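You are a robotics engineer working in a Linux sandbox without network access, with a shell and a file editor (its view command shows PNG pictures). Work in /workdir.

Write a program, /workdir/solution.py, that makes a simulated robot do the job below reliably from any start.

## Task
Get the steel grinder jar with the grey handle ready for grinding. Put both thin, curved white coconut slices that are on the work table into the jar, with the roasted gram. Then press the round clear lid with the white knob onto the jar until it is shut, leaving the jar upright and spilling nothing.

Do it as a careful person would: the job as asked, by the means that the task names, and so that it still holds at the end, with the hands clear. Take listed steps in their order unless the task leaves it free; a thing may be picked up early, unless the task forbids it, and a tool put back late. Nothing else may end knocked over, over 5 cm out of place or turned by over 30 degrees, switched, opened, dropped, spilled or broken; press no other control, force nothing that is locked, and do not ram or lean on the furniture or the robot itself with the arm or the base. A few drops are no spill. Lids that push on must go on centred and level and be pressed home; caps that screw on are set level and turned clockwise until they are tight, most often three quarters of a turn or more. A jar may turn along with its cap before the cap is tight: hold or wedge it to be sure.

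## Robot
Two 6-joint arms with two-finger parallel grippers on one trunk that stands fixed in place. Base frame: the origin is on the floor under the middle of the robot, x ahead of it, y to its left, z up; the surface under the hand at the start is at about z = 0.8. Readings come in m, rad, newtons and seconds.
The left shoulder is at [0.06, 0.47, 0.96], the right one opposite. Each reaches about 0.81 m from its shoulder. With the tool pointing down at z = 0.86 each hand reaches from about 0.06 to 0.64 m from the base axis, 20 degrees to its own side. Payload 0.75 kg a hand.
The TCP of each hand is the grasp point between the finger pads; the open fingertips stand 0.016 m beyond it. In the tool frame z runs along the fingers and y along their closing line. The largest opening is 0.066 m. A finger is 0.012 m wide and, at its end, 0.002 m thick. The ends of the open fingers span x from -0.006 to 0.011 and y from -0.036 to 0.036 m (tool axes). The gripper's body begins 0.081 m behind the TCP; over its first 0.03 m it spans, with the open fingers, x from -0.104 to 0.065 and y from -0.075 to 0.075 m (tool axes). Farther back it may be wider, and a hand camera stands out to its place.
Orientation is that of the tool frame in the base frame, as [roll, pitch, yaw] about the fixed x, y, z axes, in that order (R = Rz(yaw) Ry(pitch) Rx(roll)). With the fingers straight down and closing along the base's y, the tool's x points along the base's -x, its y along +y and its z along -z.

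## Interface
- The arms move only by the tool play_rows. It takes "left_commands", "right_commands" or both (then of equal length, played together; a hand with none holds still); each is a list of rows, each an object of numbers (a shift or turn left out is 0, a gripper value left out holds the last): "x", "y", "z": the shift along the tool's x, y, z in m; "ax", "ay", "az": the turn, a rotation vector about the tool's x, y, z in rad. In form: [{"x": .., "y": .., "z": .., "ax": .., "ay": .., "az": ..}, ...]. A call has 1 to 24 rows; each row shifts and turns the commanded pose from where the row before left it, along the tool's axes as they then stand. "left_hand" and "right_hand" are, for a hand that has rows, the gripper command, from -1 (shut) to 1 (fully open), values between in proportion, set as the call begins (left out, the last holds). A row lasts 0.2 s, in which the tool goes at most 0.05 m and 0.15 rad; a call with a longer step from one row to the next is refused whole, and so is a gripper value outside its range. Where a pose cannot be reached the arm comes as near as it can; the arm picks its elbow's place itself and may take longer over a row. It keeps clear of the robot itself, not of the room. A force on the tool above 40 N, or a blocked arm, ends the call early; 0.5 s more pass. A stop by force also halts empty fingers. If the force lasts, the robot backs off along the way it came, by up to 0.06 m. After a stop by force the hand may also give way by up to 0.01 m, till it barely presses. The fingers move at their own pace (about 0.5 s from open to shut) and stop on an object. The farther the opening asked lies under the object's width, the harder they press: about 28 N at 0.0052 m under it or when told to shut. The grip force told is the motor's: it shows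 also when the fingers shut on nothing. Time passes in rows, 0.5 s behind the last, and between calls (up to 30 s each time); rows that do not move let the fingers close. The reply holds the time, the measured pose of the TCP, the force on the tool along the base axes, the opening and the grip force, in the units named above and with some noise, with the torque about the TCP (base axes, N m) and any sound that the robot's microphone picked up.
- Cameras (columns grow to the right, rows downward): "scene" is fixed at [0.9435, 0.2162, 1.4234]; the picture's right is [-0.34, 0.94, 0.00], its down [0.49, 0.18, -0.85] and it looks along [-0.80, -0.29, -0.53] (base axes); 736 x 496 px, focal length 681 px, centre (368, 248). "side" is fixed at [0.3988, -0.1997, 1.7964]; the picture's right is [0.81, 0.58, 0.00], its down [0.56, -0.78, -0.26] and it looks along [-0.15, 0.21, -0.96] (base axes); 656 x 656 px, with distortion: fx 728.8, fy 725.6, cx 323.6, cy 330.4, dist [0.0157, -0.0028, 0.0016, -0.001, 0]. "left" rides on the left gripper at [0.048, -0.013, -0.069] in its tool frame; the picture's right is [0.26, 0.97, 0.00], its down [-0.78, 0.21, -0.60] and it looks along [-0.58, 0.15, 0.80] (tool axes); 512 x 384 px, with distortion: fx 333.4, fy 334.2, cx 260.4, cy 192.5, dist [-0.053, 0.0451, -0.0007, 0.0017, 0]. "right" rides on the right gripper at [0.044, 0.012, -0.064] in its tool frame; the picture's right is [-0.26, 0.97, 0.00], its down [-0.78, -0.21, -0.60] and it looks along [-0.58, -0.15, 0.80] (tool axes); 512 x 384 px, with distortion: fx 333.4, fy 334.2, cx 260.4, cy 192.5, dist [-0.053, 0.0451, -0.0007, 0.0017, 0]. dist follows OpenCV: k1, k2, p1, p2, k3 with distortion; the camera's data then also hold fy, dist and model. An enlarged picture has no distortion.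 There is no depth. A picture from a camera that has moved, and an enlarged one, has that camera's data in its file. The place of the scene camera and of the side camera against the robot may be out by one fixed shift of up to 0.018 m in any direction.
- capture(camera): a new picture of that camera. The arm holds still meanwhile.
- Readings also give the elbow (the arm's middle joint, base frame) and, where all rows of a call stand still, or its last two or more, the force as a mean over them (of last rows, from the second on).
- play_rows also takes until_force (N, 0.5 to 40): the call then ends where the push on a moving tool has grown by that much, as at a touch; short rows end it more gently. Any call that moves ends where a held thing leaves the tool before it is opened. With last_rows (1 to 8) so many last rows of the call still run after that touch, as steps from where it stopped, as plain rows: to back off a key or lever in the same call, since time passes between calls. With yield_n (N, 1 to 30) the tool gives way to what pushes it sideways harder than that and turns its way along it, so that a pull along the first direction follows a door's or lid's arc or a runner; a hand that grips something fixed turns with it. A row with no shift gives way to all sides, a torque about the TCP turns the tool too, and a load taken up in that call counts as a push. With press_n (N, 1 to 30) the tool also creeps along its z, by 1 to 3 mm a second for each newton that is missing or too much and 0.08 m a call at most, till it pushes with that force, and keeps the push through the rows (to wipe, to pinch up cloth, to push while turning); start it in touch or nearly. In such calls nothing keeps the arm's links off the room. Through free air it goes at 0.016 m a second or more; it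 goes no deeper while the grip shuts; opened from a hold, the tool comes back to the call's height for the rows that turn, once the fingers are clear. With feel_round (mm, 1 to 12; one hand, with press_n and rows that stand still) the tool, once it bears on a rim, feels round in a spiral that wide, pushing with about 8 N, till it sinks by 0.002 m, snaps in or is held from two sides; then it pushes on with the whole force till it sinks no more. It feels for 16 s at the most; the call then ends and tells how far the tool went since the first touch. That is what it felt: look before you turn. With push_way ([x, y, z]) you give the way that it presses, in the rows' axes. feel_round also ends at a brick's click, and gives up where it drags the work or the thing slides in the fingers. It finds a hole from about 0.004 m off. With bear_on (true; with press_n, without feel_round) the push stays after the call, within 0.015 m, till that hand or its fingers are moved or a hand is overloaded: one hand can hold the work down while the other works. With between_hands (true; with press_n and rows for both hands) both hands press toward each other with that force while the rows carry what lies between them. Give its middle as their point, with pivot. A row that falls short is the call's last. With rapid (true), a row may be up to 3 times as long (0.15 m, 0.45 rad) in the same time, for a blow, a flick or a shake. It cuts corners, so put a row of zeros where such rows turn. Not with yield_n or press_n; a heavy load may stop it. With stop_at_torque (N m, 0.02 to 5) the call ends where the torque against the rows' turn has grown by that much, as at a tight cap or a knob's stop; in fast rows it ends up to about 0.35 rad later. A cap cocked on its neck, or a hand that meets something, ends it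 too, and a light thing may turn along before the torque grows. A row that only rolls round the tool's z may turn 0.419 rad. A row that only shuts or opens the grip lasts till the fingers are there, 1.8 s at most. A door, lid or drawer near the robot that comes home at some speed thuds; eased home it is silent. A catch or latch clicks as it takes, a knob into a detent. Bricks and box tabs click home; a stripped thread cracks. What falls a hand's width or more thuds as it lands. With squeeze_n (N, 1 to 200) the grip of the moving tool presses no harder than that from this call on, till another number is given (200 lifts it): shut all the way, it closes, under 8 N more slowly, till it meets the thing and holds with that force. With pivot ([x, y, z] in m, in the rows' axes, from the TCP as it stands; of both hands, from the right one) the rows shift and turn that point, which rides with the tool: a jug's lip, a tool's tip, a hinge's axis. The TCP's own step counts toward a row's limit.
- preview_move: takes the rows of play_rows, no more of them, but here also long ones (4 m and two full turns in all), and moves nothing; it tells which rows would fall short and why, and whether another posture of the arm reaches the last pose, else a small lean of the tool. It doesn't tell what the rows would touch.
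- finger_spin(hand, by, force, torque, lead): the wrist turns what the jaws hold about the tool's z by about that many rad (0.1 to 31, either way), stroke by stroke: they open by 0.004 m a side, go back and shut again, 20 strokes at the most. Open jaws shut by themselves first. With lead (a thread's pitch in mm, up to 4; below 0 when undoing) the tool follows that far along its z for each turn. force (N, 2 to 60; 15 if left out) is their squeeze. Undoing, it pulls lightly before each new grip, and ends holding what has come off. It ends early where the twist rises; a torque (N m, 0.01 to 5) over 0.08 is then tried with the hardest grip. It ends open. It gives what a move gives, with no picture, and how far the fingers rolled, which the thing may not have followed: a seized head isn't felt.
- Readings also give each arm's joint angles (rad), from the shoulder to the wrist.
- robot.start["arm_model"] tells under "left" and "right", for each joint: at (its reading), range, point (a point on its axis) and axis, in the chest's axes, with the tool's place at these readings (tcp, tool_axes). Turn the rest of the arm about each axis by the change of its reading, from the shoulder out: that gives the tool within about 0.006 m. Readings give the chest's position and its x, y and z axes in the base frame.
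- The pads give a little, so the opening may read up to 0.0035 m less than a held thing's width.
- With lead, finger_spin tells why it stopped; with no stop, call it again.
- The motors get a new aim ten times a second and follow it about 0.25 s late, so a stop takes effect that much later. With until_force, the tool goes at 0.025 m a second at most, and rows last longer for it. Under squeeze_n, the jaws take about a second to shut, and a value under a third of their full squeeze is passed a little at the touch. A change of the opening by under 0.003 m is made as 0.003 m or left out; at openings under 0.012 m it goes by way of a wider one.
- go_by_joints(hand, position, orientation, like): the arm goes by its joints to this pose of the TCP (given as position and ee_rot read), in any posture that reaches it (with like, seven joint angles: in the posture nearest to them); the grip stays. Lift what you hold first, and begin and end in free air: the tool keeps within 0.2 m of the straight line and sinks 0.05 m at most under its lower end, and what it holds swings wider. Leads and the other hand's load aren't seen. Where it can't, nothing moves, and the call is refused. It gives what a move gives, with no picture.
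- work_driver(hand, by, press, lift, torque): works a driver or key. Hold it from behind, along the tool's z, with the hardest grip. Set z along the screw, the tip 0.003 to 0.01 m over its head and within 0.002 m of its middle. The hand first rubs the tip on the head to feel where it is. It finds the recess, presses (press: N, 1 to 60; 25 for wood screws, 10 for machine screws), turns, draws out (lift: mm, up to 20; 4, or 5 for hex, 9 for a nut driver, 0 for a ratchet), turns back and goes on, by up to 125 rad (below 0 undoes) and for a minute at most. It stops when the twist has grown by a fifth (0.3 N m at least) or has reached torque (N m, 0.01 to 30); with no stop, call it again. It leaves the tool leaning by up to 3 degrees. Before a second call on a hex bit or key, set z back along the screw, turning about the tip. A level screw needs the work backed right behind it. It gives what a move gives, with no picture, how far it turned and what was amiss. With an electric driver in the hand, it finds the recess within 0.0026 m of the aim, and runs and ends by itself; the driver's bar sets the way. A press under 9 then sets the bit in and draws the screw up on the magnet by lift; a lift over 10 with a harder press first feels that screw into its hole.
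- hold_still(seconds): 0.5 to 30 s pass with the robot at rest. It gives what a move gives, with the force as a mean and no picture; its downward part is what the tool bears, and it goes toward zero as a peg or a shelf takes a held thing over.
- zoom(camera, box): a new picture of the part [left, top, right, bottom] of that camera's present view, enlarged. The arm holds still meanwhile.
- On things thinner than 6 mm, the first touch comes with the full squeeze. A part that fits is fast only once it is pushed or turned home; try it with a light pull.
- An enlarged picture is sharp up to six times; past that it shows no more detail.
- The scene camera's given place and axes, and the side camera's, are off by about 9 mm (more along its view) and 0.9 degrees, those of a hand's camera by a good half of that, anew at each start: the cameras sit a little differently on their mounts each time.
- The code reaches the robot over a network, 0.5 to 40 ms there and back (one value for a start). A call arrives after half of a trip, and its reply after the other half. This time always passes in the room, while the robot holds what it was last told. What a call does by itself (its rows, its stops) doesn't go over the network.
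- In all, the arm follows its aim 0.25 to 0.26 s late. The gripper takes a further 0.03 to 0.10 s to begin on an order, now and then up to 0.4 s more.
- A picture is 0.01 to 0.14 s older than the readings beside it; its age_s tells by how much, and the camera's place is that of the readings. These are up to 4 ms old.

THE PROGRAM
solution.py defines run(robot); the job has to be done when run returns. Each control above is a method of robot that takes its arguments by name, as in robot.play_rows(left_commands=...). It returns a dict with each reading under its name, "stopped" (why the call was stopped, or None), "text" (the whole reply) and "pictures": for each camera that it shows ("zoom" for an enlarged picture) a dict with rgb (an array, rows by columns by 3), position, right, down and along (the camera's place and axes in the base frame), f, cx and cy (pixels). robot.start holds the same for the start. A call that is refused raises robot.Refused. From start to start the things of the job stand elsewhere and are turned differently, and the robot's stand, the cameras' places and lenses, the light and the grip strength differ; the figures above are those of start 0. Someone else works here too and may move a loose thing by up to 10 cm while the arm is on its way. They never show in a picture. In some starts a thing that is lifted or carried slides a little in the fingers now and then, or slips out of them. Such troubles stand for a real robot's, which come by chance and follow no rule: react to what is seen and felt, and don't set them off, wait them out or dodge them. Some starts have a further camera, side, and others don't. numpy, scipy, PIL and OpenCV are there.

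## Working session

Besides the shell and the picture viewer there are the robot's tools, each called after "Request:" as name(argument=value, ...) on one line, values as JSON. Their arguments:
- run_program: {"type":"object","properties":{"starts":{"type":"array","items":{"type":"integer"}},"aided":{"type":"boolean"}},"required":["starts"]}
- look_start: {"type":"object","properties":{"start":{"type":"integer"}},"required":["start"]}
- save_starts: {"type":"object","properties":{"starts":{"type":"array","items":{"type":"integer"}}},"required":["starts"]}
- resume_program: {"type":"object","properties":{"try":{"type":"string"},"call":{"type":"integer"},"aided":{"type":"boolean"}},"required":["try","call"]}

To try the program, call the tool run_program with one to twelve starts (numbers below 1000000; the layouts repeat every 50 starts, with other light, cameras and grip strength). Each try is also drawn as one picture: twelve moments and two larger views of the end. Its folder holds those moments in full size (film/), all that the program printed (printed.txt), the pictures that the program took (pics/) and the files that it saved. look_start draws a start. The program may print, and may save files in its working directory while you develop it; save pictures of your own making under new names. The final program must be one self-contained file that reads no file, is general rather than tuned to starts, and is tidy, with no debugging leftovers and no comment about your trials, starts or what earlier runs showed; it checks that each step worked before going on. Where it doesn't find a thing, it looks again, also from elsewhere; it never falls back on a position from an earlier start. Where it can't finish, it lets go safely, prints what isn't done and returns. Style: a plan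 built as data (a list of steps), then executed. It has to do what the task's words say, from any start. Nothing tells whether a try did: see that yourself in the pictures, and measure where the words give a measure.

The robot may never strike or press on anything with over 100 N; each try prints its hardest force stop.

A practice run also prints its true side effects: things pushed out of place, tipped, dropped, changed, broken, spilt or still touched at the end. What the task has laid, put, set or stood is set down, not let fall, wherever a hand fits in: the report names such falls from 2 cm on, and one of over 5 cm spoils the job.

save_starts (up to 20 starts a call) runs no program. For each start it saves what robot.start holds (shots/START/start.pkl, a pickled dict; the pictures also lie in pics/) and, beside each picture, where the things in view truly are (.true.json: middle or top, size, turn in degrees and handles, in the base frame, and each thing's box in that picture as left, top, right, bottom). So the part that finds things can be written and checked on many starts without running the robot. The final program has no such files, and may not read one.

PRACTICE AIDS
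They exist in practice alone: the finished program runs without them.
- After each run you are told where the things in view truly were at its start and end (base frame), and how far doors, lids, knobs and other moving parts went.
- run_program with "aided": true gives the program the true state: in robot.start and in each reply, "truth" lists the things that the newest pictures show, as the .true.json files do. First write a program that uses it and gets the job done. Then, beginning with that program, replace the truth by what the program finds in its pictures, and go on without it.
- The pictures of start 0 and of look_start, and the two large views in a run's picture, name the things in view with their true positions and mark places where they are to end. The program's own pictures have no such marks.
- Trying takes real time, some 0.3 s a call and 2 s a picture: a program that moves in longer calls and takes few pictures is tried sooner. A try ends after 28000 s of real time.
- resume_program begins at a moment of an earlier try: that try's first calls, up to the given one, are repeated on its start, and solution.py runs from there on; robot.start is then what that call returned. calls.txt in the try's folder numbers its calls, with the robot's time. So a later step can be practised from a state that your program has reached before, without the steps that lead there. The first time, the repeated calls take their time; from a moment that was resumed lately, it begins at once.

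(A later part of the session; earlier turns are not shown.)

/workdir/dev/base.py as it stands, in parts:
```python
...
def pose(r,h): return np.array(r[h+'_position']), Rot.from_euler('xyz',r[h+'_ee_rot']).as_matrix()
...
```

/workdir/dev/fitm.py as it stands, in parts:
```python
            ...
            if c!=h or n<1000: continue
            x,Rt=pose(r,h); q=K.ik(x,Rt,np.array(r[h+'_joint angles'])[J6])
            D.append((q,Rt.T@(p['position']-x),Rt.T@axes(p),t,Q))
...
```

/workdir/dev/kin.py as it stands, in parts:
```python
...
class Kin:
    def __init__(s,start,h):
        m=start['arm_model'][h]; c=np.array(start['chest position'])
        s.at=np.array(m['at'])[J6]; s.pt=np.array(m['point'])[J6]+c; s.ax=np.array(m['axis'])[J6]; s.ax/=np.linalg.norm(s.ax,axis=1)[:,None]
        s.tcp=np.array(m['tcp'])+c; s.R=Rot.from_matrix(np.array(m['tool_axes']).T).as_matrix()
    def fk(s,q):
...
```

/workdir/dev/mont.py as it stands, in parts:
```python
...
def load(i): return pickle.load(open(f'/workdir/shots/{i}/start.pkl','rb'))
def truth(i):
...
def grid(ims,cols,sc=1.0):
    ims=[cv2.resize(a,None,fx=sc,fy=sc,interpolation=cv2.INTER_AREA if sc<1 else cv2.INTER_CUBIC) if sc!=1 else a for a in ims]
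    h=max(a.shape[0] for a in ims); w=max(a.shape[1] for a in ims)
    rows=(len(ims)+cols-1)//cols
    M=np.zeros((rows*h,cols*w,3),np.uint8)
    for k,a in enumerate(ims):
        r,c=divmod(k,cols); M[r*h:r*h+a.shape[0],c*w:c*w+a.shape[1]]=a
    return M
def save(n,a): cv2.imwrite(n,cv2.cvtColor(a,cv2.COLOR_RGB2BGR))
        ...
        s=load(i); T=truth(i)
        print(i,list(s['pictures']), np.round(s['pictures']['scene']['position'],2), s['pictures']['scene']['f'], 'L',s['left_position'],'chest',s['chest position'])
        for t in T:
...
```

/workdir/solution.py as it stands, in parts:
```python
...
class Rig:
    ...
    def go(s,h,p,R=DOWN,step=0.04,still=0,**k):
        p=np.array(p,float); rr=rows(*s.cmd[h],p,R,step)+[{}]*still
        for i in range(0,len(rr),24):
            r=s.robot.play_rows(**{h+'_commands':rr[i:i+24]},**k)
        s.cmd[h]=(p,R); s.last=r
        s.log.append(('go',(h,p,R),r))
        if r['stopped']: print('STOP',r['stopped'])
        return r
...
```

View /workdir/dev/a.png

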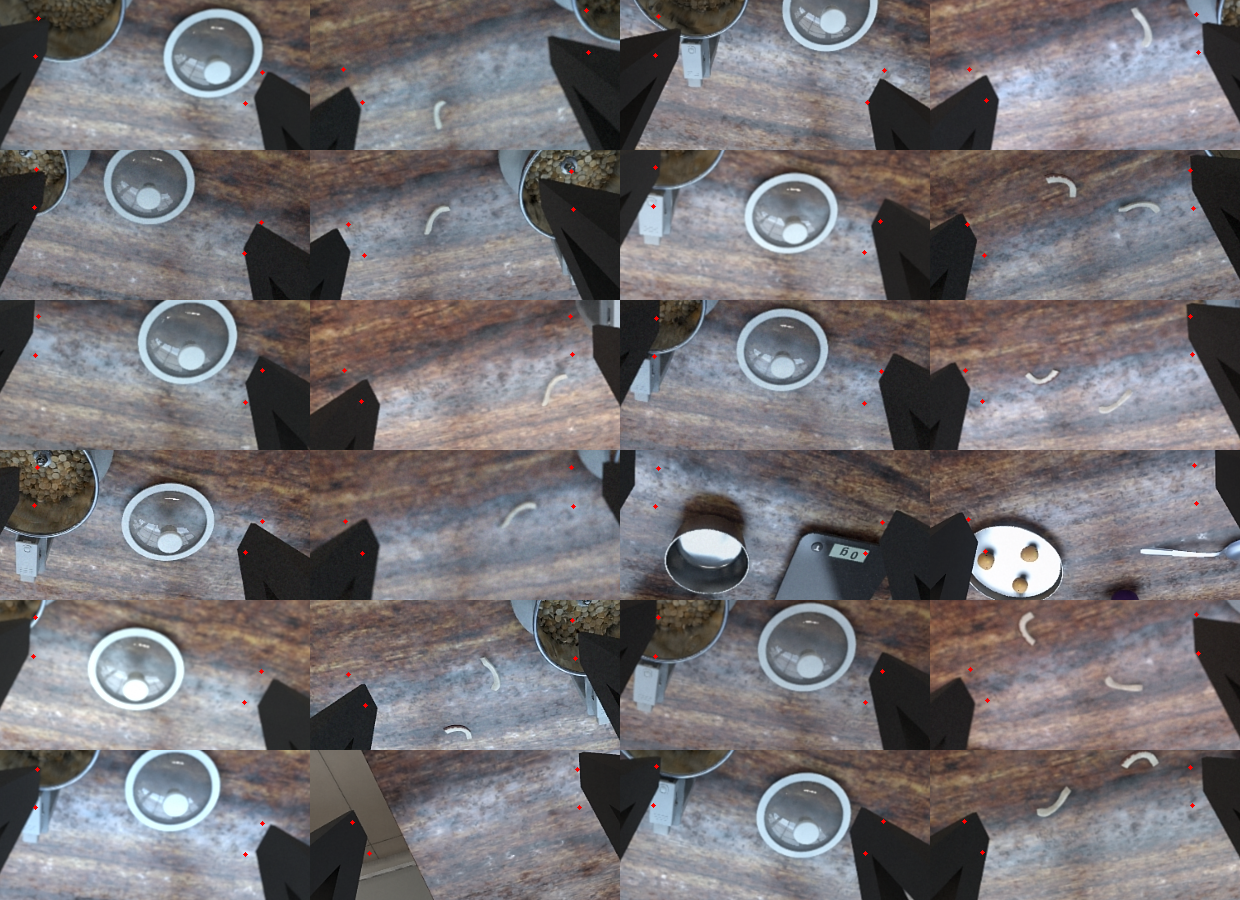

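```bash
cd /workdir && python3 - <<'E'
import sys; sys.path.insert(0,'/workdir/dev')
from mont import *; from base import *
np.set_printoptions(linewidth=200,suppress=True,precision=1)
mounts={(0,'right'):np.add([13.57,6.43,-1.15],[43.81,10.71,-64.1]),(0,'left'):np.add([2.3,-2.02,5.54],[47.98,-12.81,-69.55]),(4,'right'):np.add([5.42,-5.12,11.7],[47.09,13.42,-69.33]),(4,'left'):np.add([-1.5,2.1,15.19],[47.55,-12.7,-69.45])}
mr={(0,'right'):[-1,-.1,-.07],(0,'left'):[.09,-.19,.18],(4,'right'):[.09,-.14,.06],(4,'left'):[0,-.42,0]}
ims=[]
for st in(0,4):
    L=pickle.load(open(f'runs/004_start{st}/log.pkl','rb'))
    for h in('right','left'):
        P=[r['pictures'][h] for k,a,r in L if k=='cap' and a==h]
        m=np.mean([p['rgb'] for p in P[:8]],0); g=m.mean(-1)
        ims.append(np.clip(m*2,0,255).astype('u1'))
        p=L[0][2]['pictures'][h]; x,R=pose(L[0][2],h); A=Rot.from_rotvec(np.radians(mr[st,h])).as_matrix()@R.T@np.array([p['right'],p['down'],p['along']]).T
        K=np.array([[p['f'],0,p['cx']],[0,p['fy'],p['cy']],[0,0,1]])
        g4=cv2.resize(g.astype('f4'),None,fx=4,fy=4,interpolation=cv2.INTER_CUBIC)
        mask=(g4<55).astype('u1'); cs,_=cv2.findContours(mask,cv2.RETR_EXTERNAL,cv2.CHAIN_APPROX_NONE)
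        for c in sorted(cs,key=cv2.contourArea)[-2:]:
            v=(cv2.approxPolyDP(c,7,True)[:,0]+0.5)/4-0.5
            n=cv2.undistortPoints(v[:,None].astype('f8'),K,p['dist'])[:,0]; d=np.c_[n,np.ones(len(n))]@A.T
            t=mounts[st,h]; X=t+d*((16-t[2])/d[:,2:])
            print(st,h,[(tuple(np.round(a,1).tolist()),tuple(np.round(b[:2],1).tolist())) for a,b in zip(v,X) if a[1]<230 and 5<a[0]<505])
save('dev/a.png',grid(ims,2))
E
```

```text
0 right [((147.9, 177.1), (13.2, -27.1)), ((159.6, 199.4), (4.8, -27.3))]
0 right [((348.6, 127.1), (13.6, 31.5)), ((352.1, 155.9), (4.4, 31.5))]
0 left [((377.6, 162.4), (11.0, 29.4)), ((364.6, 187.6), (2.0, 29.6))]
0 left [((156.6, 110.4), (10.8, -32.1)), ((154.9, 142.1), (1.5, -31.9))]
4 right [((393.1, 115.6), (13.5, 30.3)), ((393.6, 146.9), (4.9, 30.2)), ((406.1, 115.6), (12.7, 33.3))]
4 right [((166.4, 169.4), (13.2, -27.8)), ((178.6, 196.6), (4.1, -28.2))]
4 left [((143.6, 88.9), (15.4, -28.6)), ((141.9, 121.9), (7.5, -28.5))]
4 left [((369.6, 146.4), (15.0, 24.7)), ((355.6, 173.1), (7.1, 24.7))]
```

View /workdir/dev/a.png

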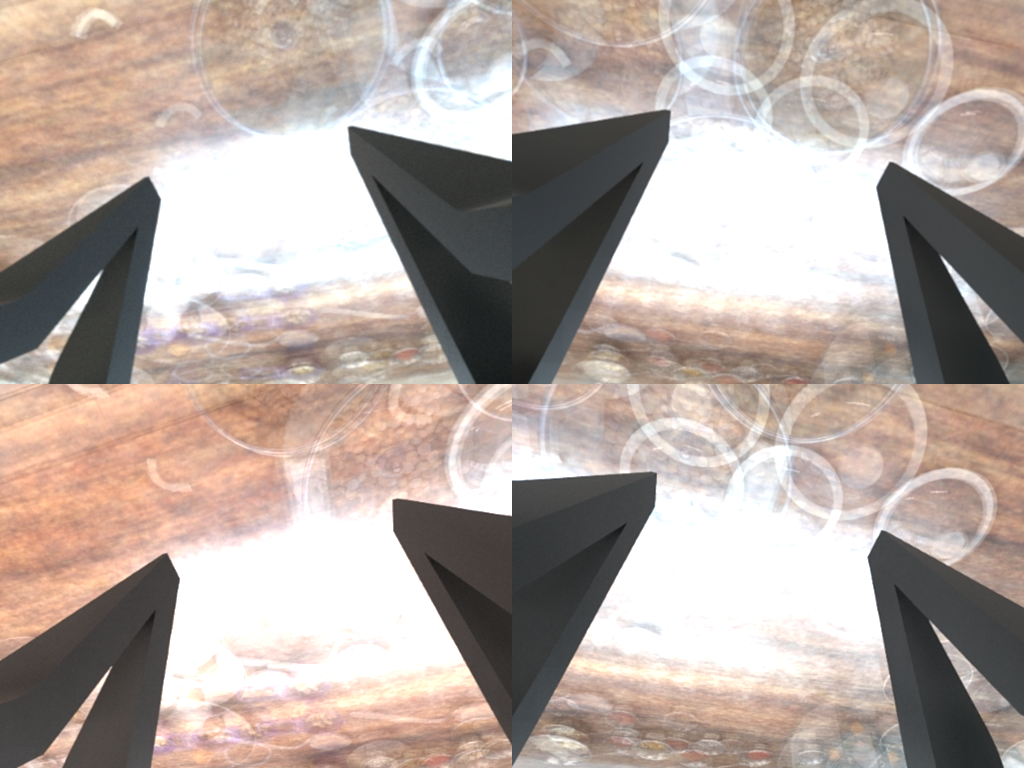

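```bash
cd /workdir
python3 - <<'E'
import sys; sys.path.insert(0,'/workdir/dev')
from mont import *; from base import *
np.set_printoptions(linewidth=200,suppress=True,precision=1)
L=pickle.load(open(f'runs/003_start0/log.pkl','rb')); s=load(0)
P=[r['pictures']['right'] for r in L if 'right' in r.get('pictures',{})]
p=s['pictures']['right']; x,R=pose(s,'right'); A=Rot.from_rotvec(np.radians([-1,-.1,-.07])).as_matrix()@R.T@np.array([p['right'],p['down'],p['along']]).T
K=np.array([[p['f'],0,p['cx']],[0,p['fy'],p['cy']],[0,0,1]]); t=np.array([57.4,17.1,16-91.3])
ims=[]
for p,w in zip(P[1:4],(66,33,0)):
    a=cv2.undistort(p['rgb'],K,p['dist']); a=np.clip(a*1.8,0,255).astype('u1')
    for sg in(-1,1):
        V=[(x,sg*(w/2+y),z) for z,xs,ys in ((16,(-2,8),(0,2)),(-15,(-12,13),(0,14)),(-45,(-22,18),(0,32))) for x in xs for y in ys]
        c=(np.array(V)-t)@A; u=(c/c[:,2:])@K.T
        cv2.polylines(a,[cv2.convexHull(u[:,:2].astype('i4'))],True,(255,0,0),1)
    ims.append(a)
save('dev/a.png',grid(ims,3))
E
```

```text
(no output)
```

View /workdir/dev/a.png

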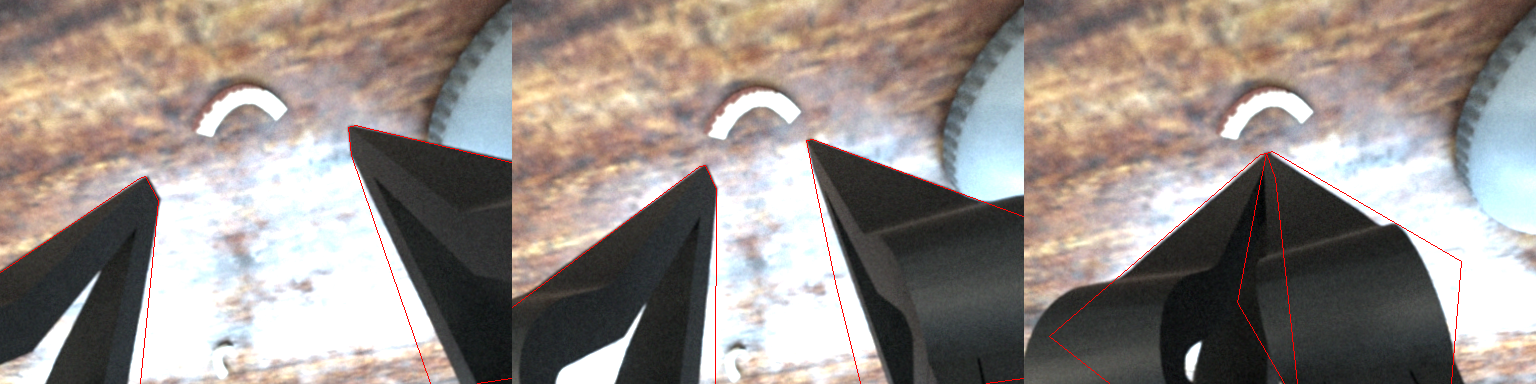

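```bash
mkdir -p /workdir/dev/src && cd /workdir/dev/src && cat > 1_head.py <<'E'
"""Puts two coconut slices into a grinder jar and presses the jar's lid shut.

The arms' readings are some millimetres and degrees off, so the program first calibrates both
arms against the grain of the table, as their hand cameras see it. Everything after that is
measured and planned in the table's frame. Poses are 4 x 4 matrices; units are m, rad and N.
"""
from dataclasses import dataclass, field

import cv2
import numpy as np
from scipy import ndimage
from scipy.optimize import least_squares
from scipy.spatial import cKDTree
from scipy.spatial.transform import Rotation

TABLE = 0.8
WORK_AREA = (0.14, -0.48, 0.68, 0.48)       # least x, least y, greatest x, greatest y
UP = np.array([0.0, 0.0, 1.0])

# The hand, in its tool frame.
OPEN = 0.066
FINGERTIP = np.array([0.003, 0.0, 0.016])
FINGER_SECTIONS = ((0.016, -0.002, 0.008, 0.002), (-0.015, -0.011, 0.013, 0.014),
                   (-0.045, -0.020, 0.018, 0.032), (-0.065, -0.026, 0.020, 0.034))  # z, x, x, thickness
WRIST = np.array([0.0, 0.0, -0.2])
WRIST_REACH = 0.585
DEAD_BAND = np.array([0.006, 0.034, 0.019, 0.006, 0.009, 0.006])    # of each joint's friction


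class Trouble(Exception):
    """A step did not work; the text says why."""


# ---------------------------------------------------------------------------------- geometry

def frame(rotation=np.eye(3), position=(0.0, 0.0, 0.0)):
    pose = np.eye(4)
    pose[:3, :3], pose[:3, 3] = rotation, position
    return pose


def turn(vector):
    return cv2.Rodrigues(np.array(vector, float))[0]


def turn_of(rotation):
    return Rotation.from_matrix(rotation).as_rotvec()


def place(pose, points):
    return np.asarray(points) @ pose[:3, :3].T + pose[:3, 3]


def nudge(change, about):
    """The motion that turns by change[3:] about a point and shifts by change[:3]."""
    rotation = turn(change[3:])
    return frame(rotation, about - rotation @ about + change[:3])


def gap(pose, other):
    """The shift and the turn that lead from one pose to another."""
    return np.r_[other[:3, 3] - pose[:3, 3], turn_of(other[:3, :3] @ pose[:3, :3].T)]


def shifted(pose, shift):
    return frame(position=shift) @ pose


def direction(angle):
    return np.stack([np.cos(angle), np.sin(angle), np.zeros_like(angle)], -1)


def hand_pose(position, heading, pitch=0.0, point=(0.0, 0.0, 0.0)):
    """The tool pose with its `point` at `position`, the fingers down and the camera facing `heading`.

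    A positive pitch swings the fingers toward the heading, about their closing line.
    """
    rotation = turn(UP * heading) @ turn([0.0, np.pi - pitch, 0.0])
    return frame(rotation, np.asarray(position) - rotation @ point)


def finger_corners(side, opening):
    return np.array([(x, side * (opening / 2 + y), z) for z, back, front, thickness in FINGER_SECTIONS
                     for x in (back, front) for y in (0.0, thickness)])


E
cat > 2_view.py <<'E'
# ---------------------------------------------------------------------------------- pictures

@dataclass
class Grid:
    """A level raster over the table; its columns run along x and its rows along y."""
    box: tuple
    step: float

    @classmethod
    def around(cls, centre, half, step):
        return cls((centre[0] - half, centre[1] - half, centre[0] + half, centre[1] + half), step)

    @property
    def size(self):
        return tuple(round((self.box[i + 2] - self.box[i]) / self.step) + 1 for i in (0, 1))

    def xy(self, cells):
        return np.asarray(cells, float) * self.step + self.box[:2]

    def points(self):
        return self.xy(np.stack(np.meshgrid(*map(np.arange, self.size)), -1))


class View:
    """A hand camera's picture without distortion, and the camera's pose."""

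    def __init__(self, picture, opening):
        self.lens = np.array([[picture["f"], 0, picture["cx"]],
                              [0, picture.get("fy", picture["f"]), picture["cy"]], [0, 0, 1.0]])
        height, width = picture["rgb"].shape[:2]
        bend = np.array(picture.get("dist", np.zeros(5)), float)
        maps = cv2.initUndistortRectifyMap(self.lens, bend, None, self.lens, (width, height), cv2.CV_32F)
        self.rgb = cv2.remap(picture["rgb"], *maps, cv2.INTER_CUBIC, borderMode=cv2.BORDER_REPLICATE)
        self.rgb = self.rgb.astype(np.float32)
        self.clear = np.zeros((height, width), np.uint8)
        self.clear[2:-2, 2:-2] = 1
        axes = np.array([picture["right"], picture["down"], picture["along"]]).T
        self.pose = frame(turn(turn_of(axes)), picture["position"])
        self.opening = opening
        self.joints = None
        self.hand = None

    def pixels(self, points):
        local = (np.asarray(points) - self.pose[:3, 3]) @ self.pose[:3, :3]
        return (local / np.maximum(local[..., 2:], 0.005)) @ self.lens[:2, :2].T[[0, 1], :] if False else \
            local[..., :2] / np.maximum(local[..., 2:], 0.005) * self.lens.diagonal()[:2] + self.lens[:2, 2]

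    def rays(self, pixels):
        """The rays through these pixels, in the camera's axes."""
        return np.c_[(pixels - self.lens[:2, 2]) / self.lens.diagonal()[:2], np.ones(len(pixels))]

    def without(self, points, margin=4):
        """The mask of clear pixels, less the outline of a convex body."""
        hull = cv2.convexHull(self.pixels(points).round().astype(np.int32))
        mask = cv2.fillConvexPoly(self.clear.copy(), hull, 0)
        return cv2.polylines(mask, [hull], True, 0, 2 * margin + 1)

    def mask_fingers(self):
        for side in (-1, 1):
            self.clear = self.without(place(self.hand, finger_corners(side, self.opening)))

    def from_above(self, grid, height, clear=None, slant=1.1):
        """The picture as it falls on a level plane, and where that is seen at under `slant` from above."""
        corner = np.r_[grid.box[:2], height] - self.pose[:3, 3]
        warp = self.lens @ self.pose[:3, :3].T @ np.c_[np.eye(3)[:, :2] * grid.step, corner]
        blur = 0.4 * grid.step * self.lens[0, 0] / (self.pose[2, 3] - height)
        rgb = cv2.GaussianBlur(self.rgb, (0, 0), blur) if blur > 0.6 else self.rgb
        rgb = cv2.warpPerspective(rgb, warp, grid.size, flags=cv2.INTER_LINEAR | cv2.WARP_INVERSE_MAP)
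        seen = cv2.warpPerspective(self.clear if clear is None else clear, warp, grid.size,
                                   flags=cv2.INTER_NEAREST | cv2.WARP_INVERSE_MAP)
        offset = np.linalg.norm(grid.points() - self.pose[:2, 3], axis=-1)
        return rgb, (seen > 0) & (offset < np.tan(slant) * (self.pose[2, 3] - height))


def masked_blur(image, seen, sigma):
    weight = seen.astype(np.float32)
    return (cv2.GaussianBlur(image * weight, (0, 0), sigma)
            / np.maximum(cv2.GaussianBlur(weight, (0, 0), sigma), 1e-3))


E
python3 - <<'E'
s=open('2_view.py').read()
s=s.replace("""        return (local / np.maximum(local[..., 2:], 0.005)) @ self.lens[:2, :2].T[[0, 1], :] if False else \\
            local[..., :2]""","""        return local[..., :2]""")
open('2_view.py','w').write(s)
E
cat > 3_arm.py <<'E'
# -------------------------------------------------------------------------------------- arms

class Arm:
    """One arm: its model, the errors of its readings, and its moves in the table's frame."""

    # How far each error may be off: joint zeros, joint sag, the arm's foot, the camera's mount.
    ERROR_SPREAD = np.repeat([0.04, 0.03, 0.006, 0.008, 0.0005, 0.01], [6, 6, 3, 3, 3, 3])
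    MOVING = [0, 1, 3, 4, 5, 6]

    def __init__(self, robot, name):
        self.robot, self.name = robot, name
        model = robot.start["arm_model"][name]
        chest = frame(np.array(robot.start["chest axes"]).T, robot.start["chest position"])
        self.rest, self.limits, points, axes = (np.array(model[key])[self.MOVING]
                                                for key in ("at", "range", "point", "axis"))
        self.points, self.axes = place(chest, points), axes @ chest[:3, :3].T
        self.axes /= np.linalg.norm(self.axes, axis=1, keepdims=True)
        self.tool = chest @ frame(turn(turn_of(np.array(model["tool_axes"]).T)), model["tcp"])
        self.shoulder = self.points[1]
        self.side = np.sign(self.shoulder[1])
        self.errors = np.zeros(len(self.ERROR_SPREAD))
        self.touch_up = np.eye(4)       # what the newest picture adds to the model
        self.slack = np.zeros(6)        # where each joint stands in its dead band, from -1 to 1
        self.joints = self.rest
        self.note(robot.start)
        self.command = self.read_pose
        self.told_mount = self.mount = (np.linalg.inv(self.read_pose)
                                        @ View(robot.start["pictures"][name], OPEN).pose)

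    def chain(self, joints):
        """The tool's pose as it would be read at these joint angles, and its Jacobian."""
        moved, axes, points = np.eye(4), [], []
        for axis, point, angle in zip(self.axes, self.points, joints - self.rest):
            axes.append(moved[:3, :3] @ axis)
            points.append(place(moved, point))
            moved = moved @ nudge(np.r_[0.0, 0.0, 0.0, axis * angle], point)
        pose = moved @ self.tool
        return pose, np.c_[np.cross(axes, pose[:3, 3] - points), axes].T

    def modelled(self, joints, errors):
        """Where the tool truly is at these joint readings, given the arm's errors."""
        load = -self.chain(joints)[1][2]
        bent = self.chain(joints + errors[:6] + errors[6:12] * load)[0]
        return nudge(errors[12:18], self.shoulder) @ bent

    def camera_mount(self, errors):
        return nudge(errors[18:], FINGERTIP) @ self.mount

    def true_pose(self, joints):
        return self.touch_up @ self.modelled(joints, self.errors)

    def solve(self, pose, pose_at, joints):
        """The joint angles near `joints` at which pose_at gives this pose."""
        for _ in range(40):
            miss = gap(pose_at(joints), pose)
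            if np.abs(miss).max() < 1e-5:
                break
            step = np.linalg.lstsq(self.chain(joints)[1], miss, rcond=1e-3)[0]
            joints = joints + step * min(1.0, 0.5 / np.abs(step[:5]).max())
        return joints

    def read_joints(self, pose, near):
        return self.solve(pose, lambda joints: self.chain(joints)[0], near)

    def joints_for(self, pose):
        """The joint readings that put the tool truly at this pose, or None if it is out of reach."""
        wrist = place(pose, WRIST) - self.shoulder
        if np.linalg.norm(wrist) > WRIST_REACH or np.linalg.norm(wrist[:2]) < 0.15:
            return None
        seed = np.array([np.arctan2(wrist[1], wrist[0]) * self.axes[0, 2], 0.2, 1.3, 0.0, 1.5, 0.0])
        joints = self.solve(pose, self.true_pose, seed)
        joints[5] = (joints[5] + np.pi) % (2 * np.pi) - np.pi
        within = (joints > self.limits[:, 0] + 0.1).all() and (joints < self.limits[:, 1] - 0.1).all()
        exact = np.abs(gap(self.true_pose(joints), pose)).max() < 1e-3
        return joints if within and exact and joints[4] > 0.3 else None

    @property
    def pose(self):
        return self.true_pose(self.joints)

    def note(self, reply):
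        """Takes over the readings of a reply."""
        self.read_pose = frame(Rotation.from_euler("xyz", reply[self.name + "_ee_rot"]).as_matrix(),
                               reply[self.name + "_position"])
        self.joints = self.read_joints(self.read_pose, np.array(reply[self.name + "_joint angles"])[self.MOVING])
        self.opening = reply[self.name + "_gripper_width"]
        self.force = np.array(reply[self.name + "_wrist_force"])
        self.reply = reply

    def play(self, poses, **options):
        """Leads the commanded pose through these poses, a row for each."""
        for first in range(0, len(poses), 24):
            rows = []
            for pose in poses[first:first + 24]:
                step = gap(np.eye(4), np.linalg.inv(self.command) @ pose)
                rows.append(dict(zip(("x", "y", "z", "ax", "ay", "az"), step.tolist())))
                self.command = pose
            reply = self.robot.play_rows(**{self.name + "_commands": rows}, **options)
            self.note(reply)
            if reply["stopped"]:
                self.command, self.slack = self.read_pose, np.zeros(6)
                raise Trouble(f"the {self.name} arm was {reply['stopped']}")

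    def drive(self, joints, pace):
        """Goes toward these joint readings with the wrist on a straight line, `pace` m a row at most.

        A joint that has to turn back is first led through its dead band.
        """
        before, aimed = self.joints, self.read_joints(self.command, self.joints)
        way = joints - before
        take_up = np.where(np.abs(way) > 0.0008, np.sign(way) - self.slack, 0.0) * DEAD_BAND / 2
        start, end = self.command, self.chain(aimed + way + take_up)[0]
        roll = (way + take_up)[5] * np.sign(self.axes[5] @ self.tool[:3, 2])
        swing = turn_of(end[:3, :3] @ turn(-UP * roll) @ start[:3, :3].T)
        wrists = place(start, WRIST), place(end, WRIST)
        angle = np.linalg.norm(swing) + abs(roll)
        length = np.linalg.norm(wrists[1] - wrists[0]) + np.linalg.norm(swing) * abs(WRIST[2])
        count = int(1.6 * max(length / pace, angle / min(0.14, 5 * pace))) + 1
        poses = []
        for share in (1 - np.cos(np.pi * np.arange(1, count + 1) / count)) / 2:
            rotation = turn(swing * share) @ start[:3, :3] @ turn(UP * roll * share)
            poses.append(frame(rotation, wrists[0] + share * (wrists[1] - wrists[0]) - rotation @ WRIST))
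        self.play(poses + [end])
        moved = self.joints - before
        self.slack = np.where(np.abs(moved) > 0.003, np.sign(moved),
                              np.clip(self.slack + 2 * (way + take_up - moved) / DEAD_BAND, -1, 1))

    def move(self, pose, pace=0.045, within=None):
        """Goes to a true pose; with `within`, corrects until it is that near."""
        joints = self.joints_for(pose)
        if joints is None:
            raise Trouble(f"the {self.name} arm cannot reach {pose[:3, 3].round(3)}")
        for _ in range(6):
            self.drive(joints, pace)
            miss = gap(self.pose, pose)
            if within is None or max(np.linalg.norm(miss[:3]), 0.1 * np.linalg.norm(miss[3:])) < within:
                break

    def grip(self, opening, **options):
        self.play([self.command] * 4, **{self.name + "_hand": 2 * opening / OPEN - 1}, **options)

    def capture(self):
        """A picture from the hand's camera, placed by the arm's model."""
        view = View(self.robot.capture(camera=self.name)["pictures"][self.name], self.opening)
        view.joints = self.read_joints(view.pose @ np.linalg.inv(self.told_mount), self.joints)
        self.locate(view)
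        return view

    def locate(self, view):
        view.hand = self.modelled(view.joints, self.errors)
        view.pose = view.hand @ self.camera_mount(self.errors)


E
cat > 4_calib.py <<'E'
# ------------------------------------------------------------------------------- calibration

def find_mount(arm, views):
    """Shifts the camera's mount so that the open fingertips lie where the pictures show them."""
    grey = cv2.resize(np.mean([view.rgb.mean(-1) for view in views], 0), None, fx=4, fy=4)
    dark, light = np.percentile(grey, 10), np.percentile(grey[:len(grey) // 2], 30)
    mask = cv2.morphologyEx((grey < 0.55 * dark + 0.45 * light).astype(np.uint8), cv2.MORPH_OPEN, np.ones((5, 5)))
    labels, count = ndimage.label(mask)
    fingers = np.argsort(np.bincount(labels.ravel())[1:])[-2:] + 1
    if count < 2:
        raise Trouble(f"the {arm.name} camera does not show its fingers")
    blobs = [(np.argwhere(labels == label)[:, ::-1] + 0.5) / 4 - 0.5 for label in fingers]
    blobs.sort(key=lambda blob: blob[:, 0].mean())
    rays, corners = [], []
    for side, blob in zip((-1, 1), blobs):
        tip = blob[np.argmax(blob @ [-side * 0.6, -0.8])]
        ray = arm.mount[:3, :3] @ views[0].rays(tip[None])[0]
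        rays.append(np.cross(np.eye(3), ray / np.linalg.norm(ray)))
        corners.append(rays[-1] @ [FINGER_SECTIONS[0][2], side * views[0].opening / 2, FINGERTIP[2]])
    position = np.linalg.lstsq(np.vstack(rays), np.concatenate(corners), rcond=None)[0]
    if np.linalg.norm(position - arm.told_mount[:3, 3]) > 0.03:
        raise Trouble(f"the {arm.name} camera does not show its fingertips")
    arm.mount = frame(arm.mount[:3, :3], position)


@dataclass
class Grain:
    """The marks in the table's grain that one picture shows."""
    rays: np.ndarray
    looks: np.ndarray

    @classmethod
    def of(cls, view):
        grid = Grid.around(view.pose[:2, 3] + 0.6 * view.pose[:2, 2] * (view.pose[2, 3] - TABLE),
                           min(0.35, 1.3 * (view.pose[2, 3] - TABLE)), 0.001)
        rgb, seen = view.from_above(grid, TABLE)
        grey = rgb.mean(-1)
        level = masked_blur(grey, seen, 10)
        detail = np.clip(128 + 250 * seen * (grey - level) / (level + 10), 0, 255).astype(np.uint8)
        sift = cv2.SIFT_create(2000, contrastThreshold=0.02)
        marks = sift.detect(detail, cv2.erode(seen.astype(np.uint8), np.ones((9, 9))))
        marks = list({mark.pt: mark for mark in marks}.values())
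        if not marks:
            return cls(np.zeros((0, 3)), np.zeros((0, 128), np.float32))
        for mark in marks:
            mark.angle = 0.0
        marks, looks = sift.compute(detail, marks)
        spots = grid.xy([np.array(mark.pt) - 0.25 for mark in marks])
        return cls(view.rays(view.pixels(np.c_[spots, np.full(len(spots), TABLE)])), looks)


def on_table(camera, rays):
    """Where rays meet the table, and how that changes with a shift and a turn of the camera."""
    rays = rays @ camera[:3, :3].T
    reach = rays * ((TABLE - camera[2, 3]) / rays[:, 2:])
    slide = np.eye(3)[:2] - (rays[:, :2] / rays[:, 2:])[:, :, None] * UP
    swing = np.cross(np.eye(3), reach[:, None, :]).transpose(0, 2, 1)
    return camera[:2, 3] + reach[:, :2], np.concatenate([slide, slide @ swing], 2)


def match_grain(spots, looks, other_spots, other_looks, radius):
    """The index pairs of marks that look alike and lie within `radius` of each other."""
    if min(len(spots), len(other_spots)) < 12:
        return np.zeros((2, 0), int)
    near = cKDTree(spots).sparse_distance_matrix(cKDTree(other_spots), radius, output_type="ndarray")
    likeness = np.zeros((len(spots), len(other_spots)), np.float32)
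    likeness[near["i"], near["j"]] = (looks @ other_looks.T)[near["i"], near["j"]] / 512 ** 2
    first = np.flatnonzero(likeness.max(1) > 0.85)
    second = likeness[first].argmax(1)
    if len(first) < 12:
        return np.zeros((2, 0), int)
    agree = cv2.findHomography(spots[first] * 1000, other_spots[second] * 1000, cv2.RANSAC, 1.5)[1].ravel() > 0
    return np.array([first, second])[:, agree & (agree.sum() >= 20)]


class TableMap:
    """The table's grain, by which the arms are calibrated and later pictures are placed."""

    WOBBLE = np.repeat([0.001, 0.0015], 3)      # of a single picture about the arm's model
    NOISE = 0.0006

    def __init__(self, shots):
        """Fits the errors of the arms so that all `shots`, (arm, view) each, agree on the grain."""
        grains = [Grain.of(view) for _, view in shots]
        spots = [on_table(view.pose, grain.rays)[0] for (_, view), grain in zip(shots, grains)]
        links = []
        for i in range(len(shots)):
            for j in range(i):
                pairs = match_grain(spots[i], grains[i].looks, spots[j], grains[j].looks, 0.08)
                pairs = pairs[:, ::pairs.shape[1] // 80 + 1]
                if pairs.size:
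                    links.append(((i, grains[i].rays[pairs[0]]), (j, grains[j].rays[pairs[1]])))
        self.links = len(links)
        self.adjust(shots, links)
        self.spots = np.vstack([on_table(view.pose, grain.rays)[0] for (_, view), grain in zip(shots, grains)])
        self.looks = np.vstack([grain.looks for grain in grains])

    def adjust(self, shots, links):
        arms = list(dict.fromkeys(arm for arm, _ in shots))
        each = len(Arm.ERROR_SPREAD)
        spread = np.r_[np.tile(Arm.ERROR_SPREAD, len(arms)), np.tile(self.WOBBLE, len(shots))]
        values = np.zeros(len(spread))
        for tolerance in (100, 30, 10, 4, 2, 2, 2, None):
            slopes = []
            for index, (arm, view) in enumerate(shots):
                own = each * arms.index(arm) + np.arange(each)
                wobble = each * len(arms) + 6 * index + np.arange(6)
                arm.errors = values[own]
                arm.locate(view)
                slope = np.zeros((6, len(values)))
                for column, errors in zip(own, arm.errors + 1e-5 * np.eye(each)):
                    slope[:, column] = gap(view.pose, arm.modelled(view.joints, errors) @ arm.camera_mount(errors)) / 1e-5
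                slope[:, wobble] = np.eye(6)
                slopes.append(slope)
                self.shift(view, values[wobble])
            if tolerance is None:
                break
            normal, pull = np.diag(spread ** -2), -values / spread ** 2
            self.misses = []
            for (i, rays), (j, other_rays) in links:
                here, by_here = on_table(shots[i][1].pose, rays)
                there, by_there = on_table(shots[j][1].pose, other_rays)
                miss = (here - there) / self.NOISE
                self.misses.append(np.median(np.linalg.norm(miss, axis=1)))
                weight = np.repeat(1 / (1 + (miss ** 2).sum(1) / tolerance ** 2), 2)
                local = np.concatenate([by_here, -by_there], 2).reshape(-1, 12) / self.NOISE
                both = np.vstack([slopes[i], slopes[j]])
                normal += both.T @ (local.T * weight @ local) @ both
                pull -= both.T @ (local.T @ (weight * miss.ravel()))
            values = values + np.linalg.solve(normal, pull)
        self.values = values

    @staticmethod
    def shift(view, change):
        motion = nudge(change, view.pose[:3, 3].copy())
        view.pose, view.hand = motion @ view.pose, motion @ view.hand

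    def settle(self, view):
        """Moves a new picture the little that makes it fit the grain; tells whether it could."""
        grain = Grain.of(view)
        spots = on_table(view.pose, grain.rays)[0]
        if len(spots) < 12:
            return False
        near = np.flatnonzero(cKDTree(spots).query(self.spots, distance_upper_bound=0.01)[0] < 0.01)
        first, second = match_grain(spots, grain.looks, self.spots[near], self.looks[near], 0.01)
        self.matched = len(first)
        if not len(first):
            return False
        noise = self.NOISE * max(1.0, np.sqrt(len(first) / 80))

        def misses(change):
            camera = nudge(change, view.pose[:3, 3]) @ view.pose
            miss = on_table(camera, grain.rays[first])[0] - self.spots[near[second]]
            return np.r_[miss.ravel() / noise, change / (1.5 * self.WOBBLE)]

        self.shift(view, least_squares(misses, np.zeros(6), x_scale=self.WOBBLE).x)
        return True


E
cat > ../e4.py <<'E'
import pickle, time
SURVEY=[(0.20,0.27,1.10,15,-12),(0.22,0.08,1.08,15,-12),(0.38,0.36,1.08,105,-10),(0.36,0.20,0.99,95,0),(0.50,0.22,1.02,185,-10),(0.34,0.04,1.0,-70,-5)]
def run(robot):
    arms=[Arm(robot,n) for n in('left','right')]
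    park=lambda a: a.move(hand_pose([0.26,a.side*0.5,1.08],0.0))
    for a in arms: park(a)
    shots=[]
    for a in arms:
        vs=[]
        for x,y,z,h,p in SURVEY:
            a.move(hand_pose([x,a.side*y,z],-a.side*np.radians(h),np.radians(p))); vs.append(a.capture())
        park(a)
        find_mount(a,vs)
        for v in vs: a.locate(v); v.mask_fingers(); shots.append((a,v))
    t=time.time(); M=TableMap(shots); print('map %.1fs'%(time.time()-t),M.links,np.round(np.percentile(M.misses,[50,100]),2),'wob',np.abs(M.values[48:].reshape(-1,6)).max(0).round(4))
    T={}
    for t in robot.start['truth']: T.setdefault(t['name'],[]).append(t['centre'])
    extra=[]; out=[]
    for a in arms:
        pts=[(np.array(c)+[0,0,dz]) for n in(('grinder jar lid',) if a.name=='left' else ('coconut slice',)) for c in T.get(n,[]) for dz in((0.15,0.08) if a.name=='left' else (0.14,))]+[np.array(c)+[0,0,0.17] for c in T.get('jar spindle',[])]
        for p in pts:
            az=np.arctan2(*(p-a.shoulder)[1::-1])
            P=[P for h,pi in((0.8,0),(2.6,-0.25),(2.6,-0.5),(2.6,-0.7)) for P in [hand_pose(p,az-a.side*h,pi)] if a.joints_for(P) is not None]
            if not P: print('unreach',a.name,p); continue
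            P=P[0]; n0=a.reply['t']; a.move(P,within=0.0007); e=gap(a.pose,P); v=a.capture(); v.mask_fingers(); h0=v.hand; ok=M.settle(v); g=gap(h0,v.hand)
            out.append('%s e%.1f/%.2f m%d d%.1f/%.2f'%(a.name[0],np.linalg.norm(e[:3])*1e3,np.degrees(np.linalg.norm(e[3:])),M.matched,np.linalg.norm(g[:3])*1e3,np.degrees(np.linalg.norm(g[3:])))); extra.append(v)
        a.move(shifted(a.pose,[0,0,0.0])); park(a)
    print(' | '.join(out))
    d=lambda v:dict(v.__dict__,rgb=v.rgb.astype('u1'))
    pickle.dump(dict(survey=[d(v) for _,v in shots],extra=[d(v) for v in extra],truth=robot.start['truth']),open('views.pkl','wb'))
E
cat > ../build.sh <<'E'
#!/bin/bash
cd /workdir; if [ -n "$1" ]; then cat dev/src/[1-5]*.py dev/$1.py > solution.py; else cat dev/src/*.py > solution.py; fi; python3 -c "import ast;ast.parse(open('solution.py').read())"
E
chmod +x ../build.sh; ../build.sh e4; cd /workdir; python3 - <<'E'
import sys; sys.path.insert(0,'/workdir/dev'); sys.path.insert(0,'/workdir')
from mont import load
from solution import *
class R: start=load(0)
for n in('left','right'):
    a=Arm(R,n)
    for x,y,z,h,p in SURVEY+[(0.26,0.5,1.08,0,0)]:
        j=a.joints_for(hand_pose([x,a.side*y,z],-a.side*np.radians(h),np.radians(p))); print(n,None if j is None else j.round(2))
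E
```

```text
left [ 0.86 -0.27  1.73  0.12  1.84  0.62]
left [1.11 0.33 1.08 0.16 1.88 0.88]
left [ 0.43 -0.06  1.58 -0.17  1.65 -1.41]
left [ 0.73  0.17  1.59 -0.    1.38 -0.93]
left [ 0.55  0.41  1.14 -0.08  1.43 -2.68]
left [0.97 0.53 1.01 0.07 1.55 2.19]
left [-0.15 -0.52  1.99 -0.    1.67 -0.15]
right [ 0.86 -0.27  1.74  0.12  1.84  0.62]
right [1.11 0.32 1.08 0.16 1.88 0.88]
right [ 0.43 -0.06  1.58 -0.17  1.65 -1.41]
right [ 0.73  0.17  1.59 -0.    1.38 -0.93]
right [ 0.55  0.41  1.14 -0.08  1.43 -2.68]
right [0.97 0.53 1.01 0.07 1.55 2.19]
right [-0.15 -0.52  1.99 -0.    1.67 -0.15]
```

Request:
run_program(starts=[0,1,2,3], aided=true)

```text
start 0: the program ran to its end; ended at 183 s after 85 calls; force stops 0; side effects: none; picture: runs/006_start0/film.png
truly, at the start (base frame, m): coconut slice middle [0.488, -0.195, 0.803], turned -31.0 degrees; grinder jar middle [0.295, 0.026, 0.856], turned 11.0 degrees; coconut slice middle [0.281, -0.123, 0.803], turned 107.0 degrees; lid latch middle [0.223, 0.012, 0.904], slid to 0.0 (shut 0.0, open 0.009); jar spindle middle [0.317, 0.03, 0.831], turned to -0.0 degrees (shut 0.0, open 360.0); grinder jar lid middle [0.39, 0.2, 0.823], turned -90.0 degrees
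truly, at the end (base frame, m): coconut slice middle [0.488, -0.195, 0.803], turned -31.0 degrees; grinder jar middle [0.295, 0.026, 0.856], turned 11.0 degrees; coconut slice middle [0.281, -0.123, 0.803], turned 107.0 degrees; dough ball middle [0.549, -0.486, 0.816]; dough ball middle [0.555, -0.41, 0.816]; grinder jar lid middle [0.39, 0.2, 0.823], turned -90.0 degrees; small steel plate middle [0.575, -0.45, 0.809], turned -90.0 degrees
truly, parts that move: lid latch slides from 0 (shut) to 9 (open) mm: 0 at the start, 0 to 0 on the way, 0 at the end; jar spindle turns from 0 (shut) to 360 (open) degrees: -0 at the start, -0 to -0 on the way, -0 at the end
map 7.5s 45 [0.78 1.17] wob [0.0013 0.0012 0.0008 0.0011 0.0007 0.0006]
l e3.3/0.34 m920 d1.3/0.02 | l e1.6/0.42 m395 d1.9/0.01 | l e3.6/0.38 m678 d2.9/0.03 | r e0.6/0.25 m527 d2.3/0.06 | r e0.5/0.33 m262 d1.9/0.10 | r e2.6/0.55 m449 d1.7/0.06

start 1: the program ran to its end; ended at 192 s after 90 calls; force stops 0; side effects: none; picture: runs/006_start1/film.png
truly, at the start (base frame, m): coconut slice middle [0.4, -0.024, 0.803], turned 178.0 degrees; grinder jar middle [0.386, 0.095, 0.856], turned -170.0 degrees; coconut slice middle [0.29, -0.095, 0.803], turned -27.0 degrees; lid latch middle [0.458, 0.106, 0.904], slid to 0.0 (shut 0.0, open 0.009); jar spindle middle [0.363, 0.091, 0.831], turned to -0.0 degrees (shut 0.0, open 360.0); grinder jar lid middle [0.39, 0.25, 0.823], turned -90.0 degrees; tablespoon middle [0.621, -0.095, 0.809], turned -101.0 degrees
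truly, at the end (base frame, m): coconut slice middle [0.4, -0.024, 0.803], turned 178.0 degrees; grinder jar middle [0.386, 0.095, 0.856], turned -170.0 degrees; coconut slice middle [0.29, -0.095, 0.803], turned -27.0 degrees; grinder jar lid middle [0.39, 0.25, 0.823], turned -90.0 degrees; dough ball middle [0.549, -0.436, 0.816]; steel bowl middle [0.565, 0.6, 0.828], turned -90.0 degrees; dough ball middle [0.555, -0.36, 0.816]; small steel plate middle [0.575, -0.4, 0.809], turned -90.0 degrees
truly, parts that move: lid latch slides from 0 (shut) to 9 (open) mm: 0 at the start, 0 to 0 on the way, 0 at the end; jar spindle turns from 0 (shut) to 360 (open) degrees: -0 at the start, -0 to -0 on the way, -0 at the end; kitchen scale tare button slides from 0 (shut) to 2 (open) mm: -0 at the start, -0 to -0 on the way, -0 at the end
map 4.9s 54 [0.58 1.08] wob [0.0011 0.0009 0.0006 0.0006 0.0004 0.0003]
l e1.8/0.58 m371 d0.8/0.05 | l e1.5/0.17 m123 d1.4/0.10 | l e1.6/0.37 m841 d1.1/0.01 | r e2.3/0.22 m534 d0.8/0.04 | r e3.8/0.82 m616 d0.8/0.06 | r e2.5/0.28 m592 d1.6/0.08

start 2: the program ran to its end; ended at 194 s after 89 calls; force stops 0; side effects: none; picture: runs/006_start2/film.png
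truly, at the start (base frame, m): coconut slice middle [0.428, -0.155, 0.803], turned -58.0 degrees; grinder jar middle [0.387, 0.001, 0.856], turned 178.0 degrees; coconut slice middle [0.305, -0.11, 0.803], turned -114.0 degrees; lid latch middle [0.46, -0.002, 0.904], slid to 0.0 (shut 0.0, open 0.009); jar spindle middle [0.364, 0.002, 0.831], turned to -0.0 degrees (shut 0.0, open 360.0); grinder jar lid middle [0.39, 0.15, 0.823], turned -90.0 degrees
truly, at the end (base frame, m): coconut slice middle [0.428, -0.155, 0.803], turned -58.0 degrees; grinder jar middle [0.387, 0.001, 0.856], turned 178.0 degrees; coconut slice middle [0.305, -0.11, 0.803], turned -114.0 degrees; dough ball middle [0.549, -0.536, 0.816]; dough ball middle [0.555, -0.46, 0.816]; small steel plate middle [0.575, -0.5, 0.809], turned -90.0 degrees
truly, parts that move: lid latch slides from 0 (shut) to 9 (open) mm: 0 at the start, 0 to 0 on the way, 0 at the end; jar spindle turns from 0 (shut) to 360 (open) degrees: -0 at the start, -0 to -0 on the way, -0 at the end
map 6.3s 45 [ 0.72 10.62] wob [0.0007 0.0016 0.0009 0.001  0.0006 0.0007]
l e4.1/0.77 m313 d1.2/0.05 | l e3.2/0.88 m185 d2.0/0.05 | l e1.0/0.48 m274 d2.0/0.04 | r e2.2/0.17 m482 d2.0/0.07 | r e3.1/0.32 m555 d2.0/0.05 | r e4.5/0.79 m391 d2.1/0.09

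start 3: the program ran to its end; ended at 184 s after 87 calls; force stops 0; side effects: none; picture: runs/006_start3/film.png
truly, at the start (base frame, m): coconut slice middle [0.434, -0.074, 0.803], turned -121.0 degrees; grinder jar middle [0.346, 0.043, 0.856], turned -177.0 degrees; coconut slice middle [0.372, -0.153, 0.803], turned 51.0 degrees; lid latch middle [0.419, 0.046, 0.904], slid to 0.0 (shut 0.0, open 0.009); jar spindle middle [0.323, 0.042, 0.831], turned to -0.0 degrees (shut 0.0, open 360.0); grinder jar lid middle [0.44, 0.2, 0.823], turned -90.0 degrees
truly, at the end (base frame, m): coconut slice middle [0.434, -0.074, 0.803], turned -121.0 degrees; grinder jar middle [0.346, 0.043, 0.856], turned -177.0 degrees; coconut slice middle [0.372, -0.153, 0.803], turned 51.0 degrees; dough ball middle [0.599, -0.487, 0.816]; grinder jar lid middle [0.44, 0.2, 0.823], turned -90.0 degrees; steel bowl middle [0.615, 0.55, 0.828], turned -90.0 degrees
truly, parts that move: lid latch slides from 0 (shut) to 9 (open) mm: 0 at the start, 0 to 0 on the way, 0 at the end; jar spindle turns from 0 (shut) to 360 (open) degrees: -0 at the start, -0 to -0 on the way, -0 at the end; kitchen scale tare button slides from 0 (shut) to 2 (open) mm: -0 at the start, -0 to -0 on the way, -0 at the end
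map 6.5s 40 [0.69 1.02] wob [0.001  0.0012 0.0009 0.0009 0.0003 0.001 ]
l e1.9/0.19 m676 d1.3/0.06 | l e0.6/0.24 m387 d1.7/0.03 | l e2.2/0.35 m651 d2.3/0.07 | r e4.1/0.34 m556 d3.1/0.10 | r e2.9/0.22 m667 d1.2/0.05 | r e1.7/0.10 m222 d2.5/0.10
```

```bash
cd /workdir && cat > dev/e5.py <<'E'
import pickle
def run(robot):
    arms=[Arm(robot,n) for n in('left','right')]
    arms[0].move(hand_pose([0.26,0.5,1.08],0.0)); a=arms[1]; log=[]
    for P in(hand_pose([0.35,-0.3,0.9],0.0),hand_pose([0.35,0.0,0.98],0.3)):
        a.move(P); q0=a.read_joints(a.command,a.joints)
        for d in list(range(0,60,4))+list(range(60,-10,-4))+[0,10,20,30,40,50,40,30,20,10,0,-10]:
            q=q0+d*1e-3*np.array([0.4,1,0.7,0.4,0.5,0.4]); a.play([a.chain(q)[0]]*2); log.append((q-q0,a.joints-q0))
    pickle.dump(log,open('log.pkl','wb'))
E
dev/build.sh e5
```

```text
(no output)
```

Request:
run_program(starts=[2], aided=true)

```text
start 2: the program crashed; ended at 53 s after 48 calls; force stops 0; side effects: none; picture: runs/007_start2/film.png
truly, at the start (base frame, m): coconut slice middle [0.428, -0.155, 0.803], turned -58.0 degrees; grinder jar middle [0.387, 0.001, 0.856], turned 178.0 degrees; coconut slice middle [0.305, -0.11, 0.803], turned -114.0 degrees; lid latch middle [0.46, -0.002, 0.904], slid to 0.0 (shut 0.0, open 0.009); jar spindle middle [0.364, 0.002, 0.831], turned to -0.0 degrees (shut 0.0, open 360.0); grinder jar lid middle [0.39, 0.15, 0.823], turned -90.0 degrees
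truly, at the end (base frame, m): coconut slice middle [0.428, -0.155, 0.803], turned -58.0 degrees; grinder jar middle [0.387, 0.001, 0.856], turned 178.0 degrees; coconut slice middle [0.305, -0.11, 0.803], turned -114.0 degrees; dough ball middle [0.555, -0.46, 0.816]; tablespoon middle [0.621, -0.195, 0.809], turned -101.0 degrees; jar spindle middle [0.364, 0.002, 0.831], turned to -0.0 degrees (shut 0.0, open 360.0); lid latch middle [0.46, -0.002, 0.904], slid to 0.0 (shut 0.0, open 0.009); small steel plate middle [0.575, -0.5, 0.809], turned -90.0 degrees; dough ball middle [0.549, -0.536, 0.816]; dough ball middle [0.614, -0.501, 0.817]; measuring cup middle [0.7, -0.37, 0.817], turned -98.0 degrees; steel bowl middle [0.565, 0.5, 0.828], turned -90.0 degrees
truly, parts that move: lid latch slides from 0 (shut) to 9 (open) mm: 0 at the start, 0 to 0 on the way, 0 at the end; jar spindle turns from 0 (shut) to 360 (open) degrees: -0 at the start, -0 to -0 on the way, -0 at the end
Traceback (most recent call last):
  File "solution.py", line 483, in run
    a.move(P); q0=a.read_joints(a.command,a.joints)
    ~~~~~~^^^
  File "solution.py", line 297, in move
    raise Trouble(f"the {self.name} arm cannot reach {pose[:3, 3].round(3)}")
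<run_path>.Trouble: the right arm cannot reach [0.35 0.   0.98]
```

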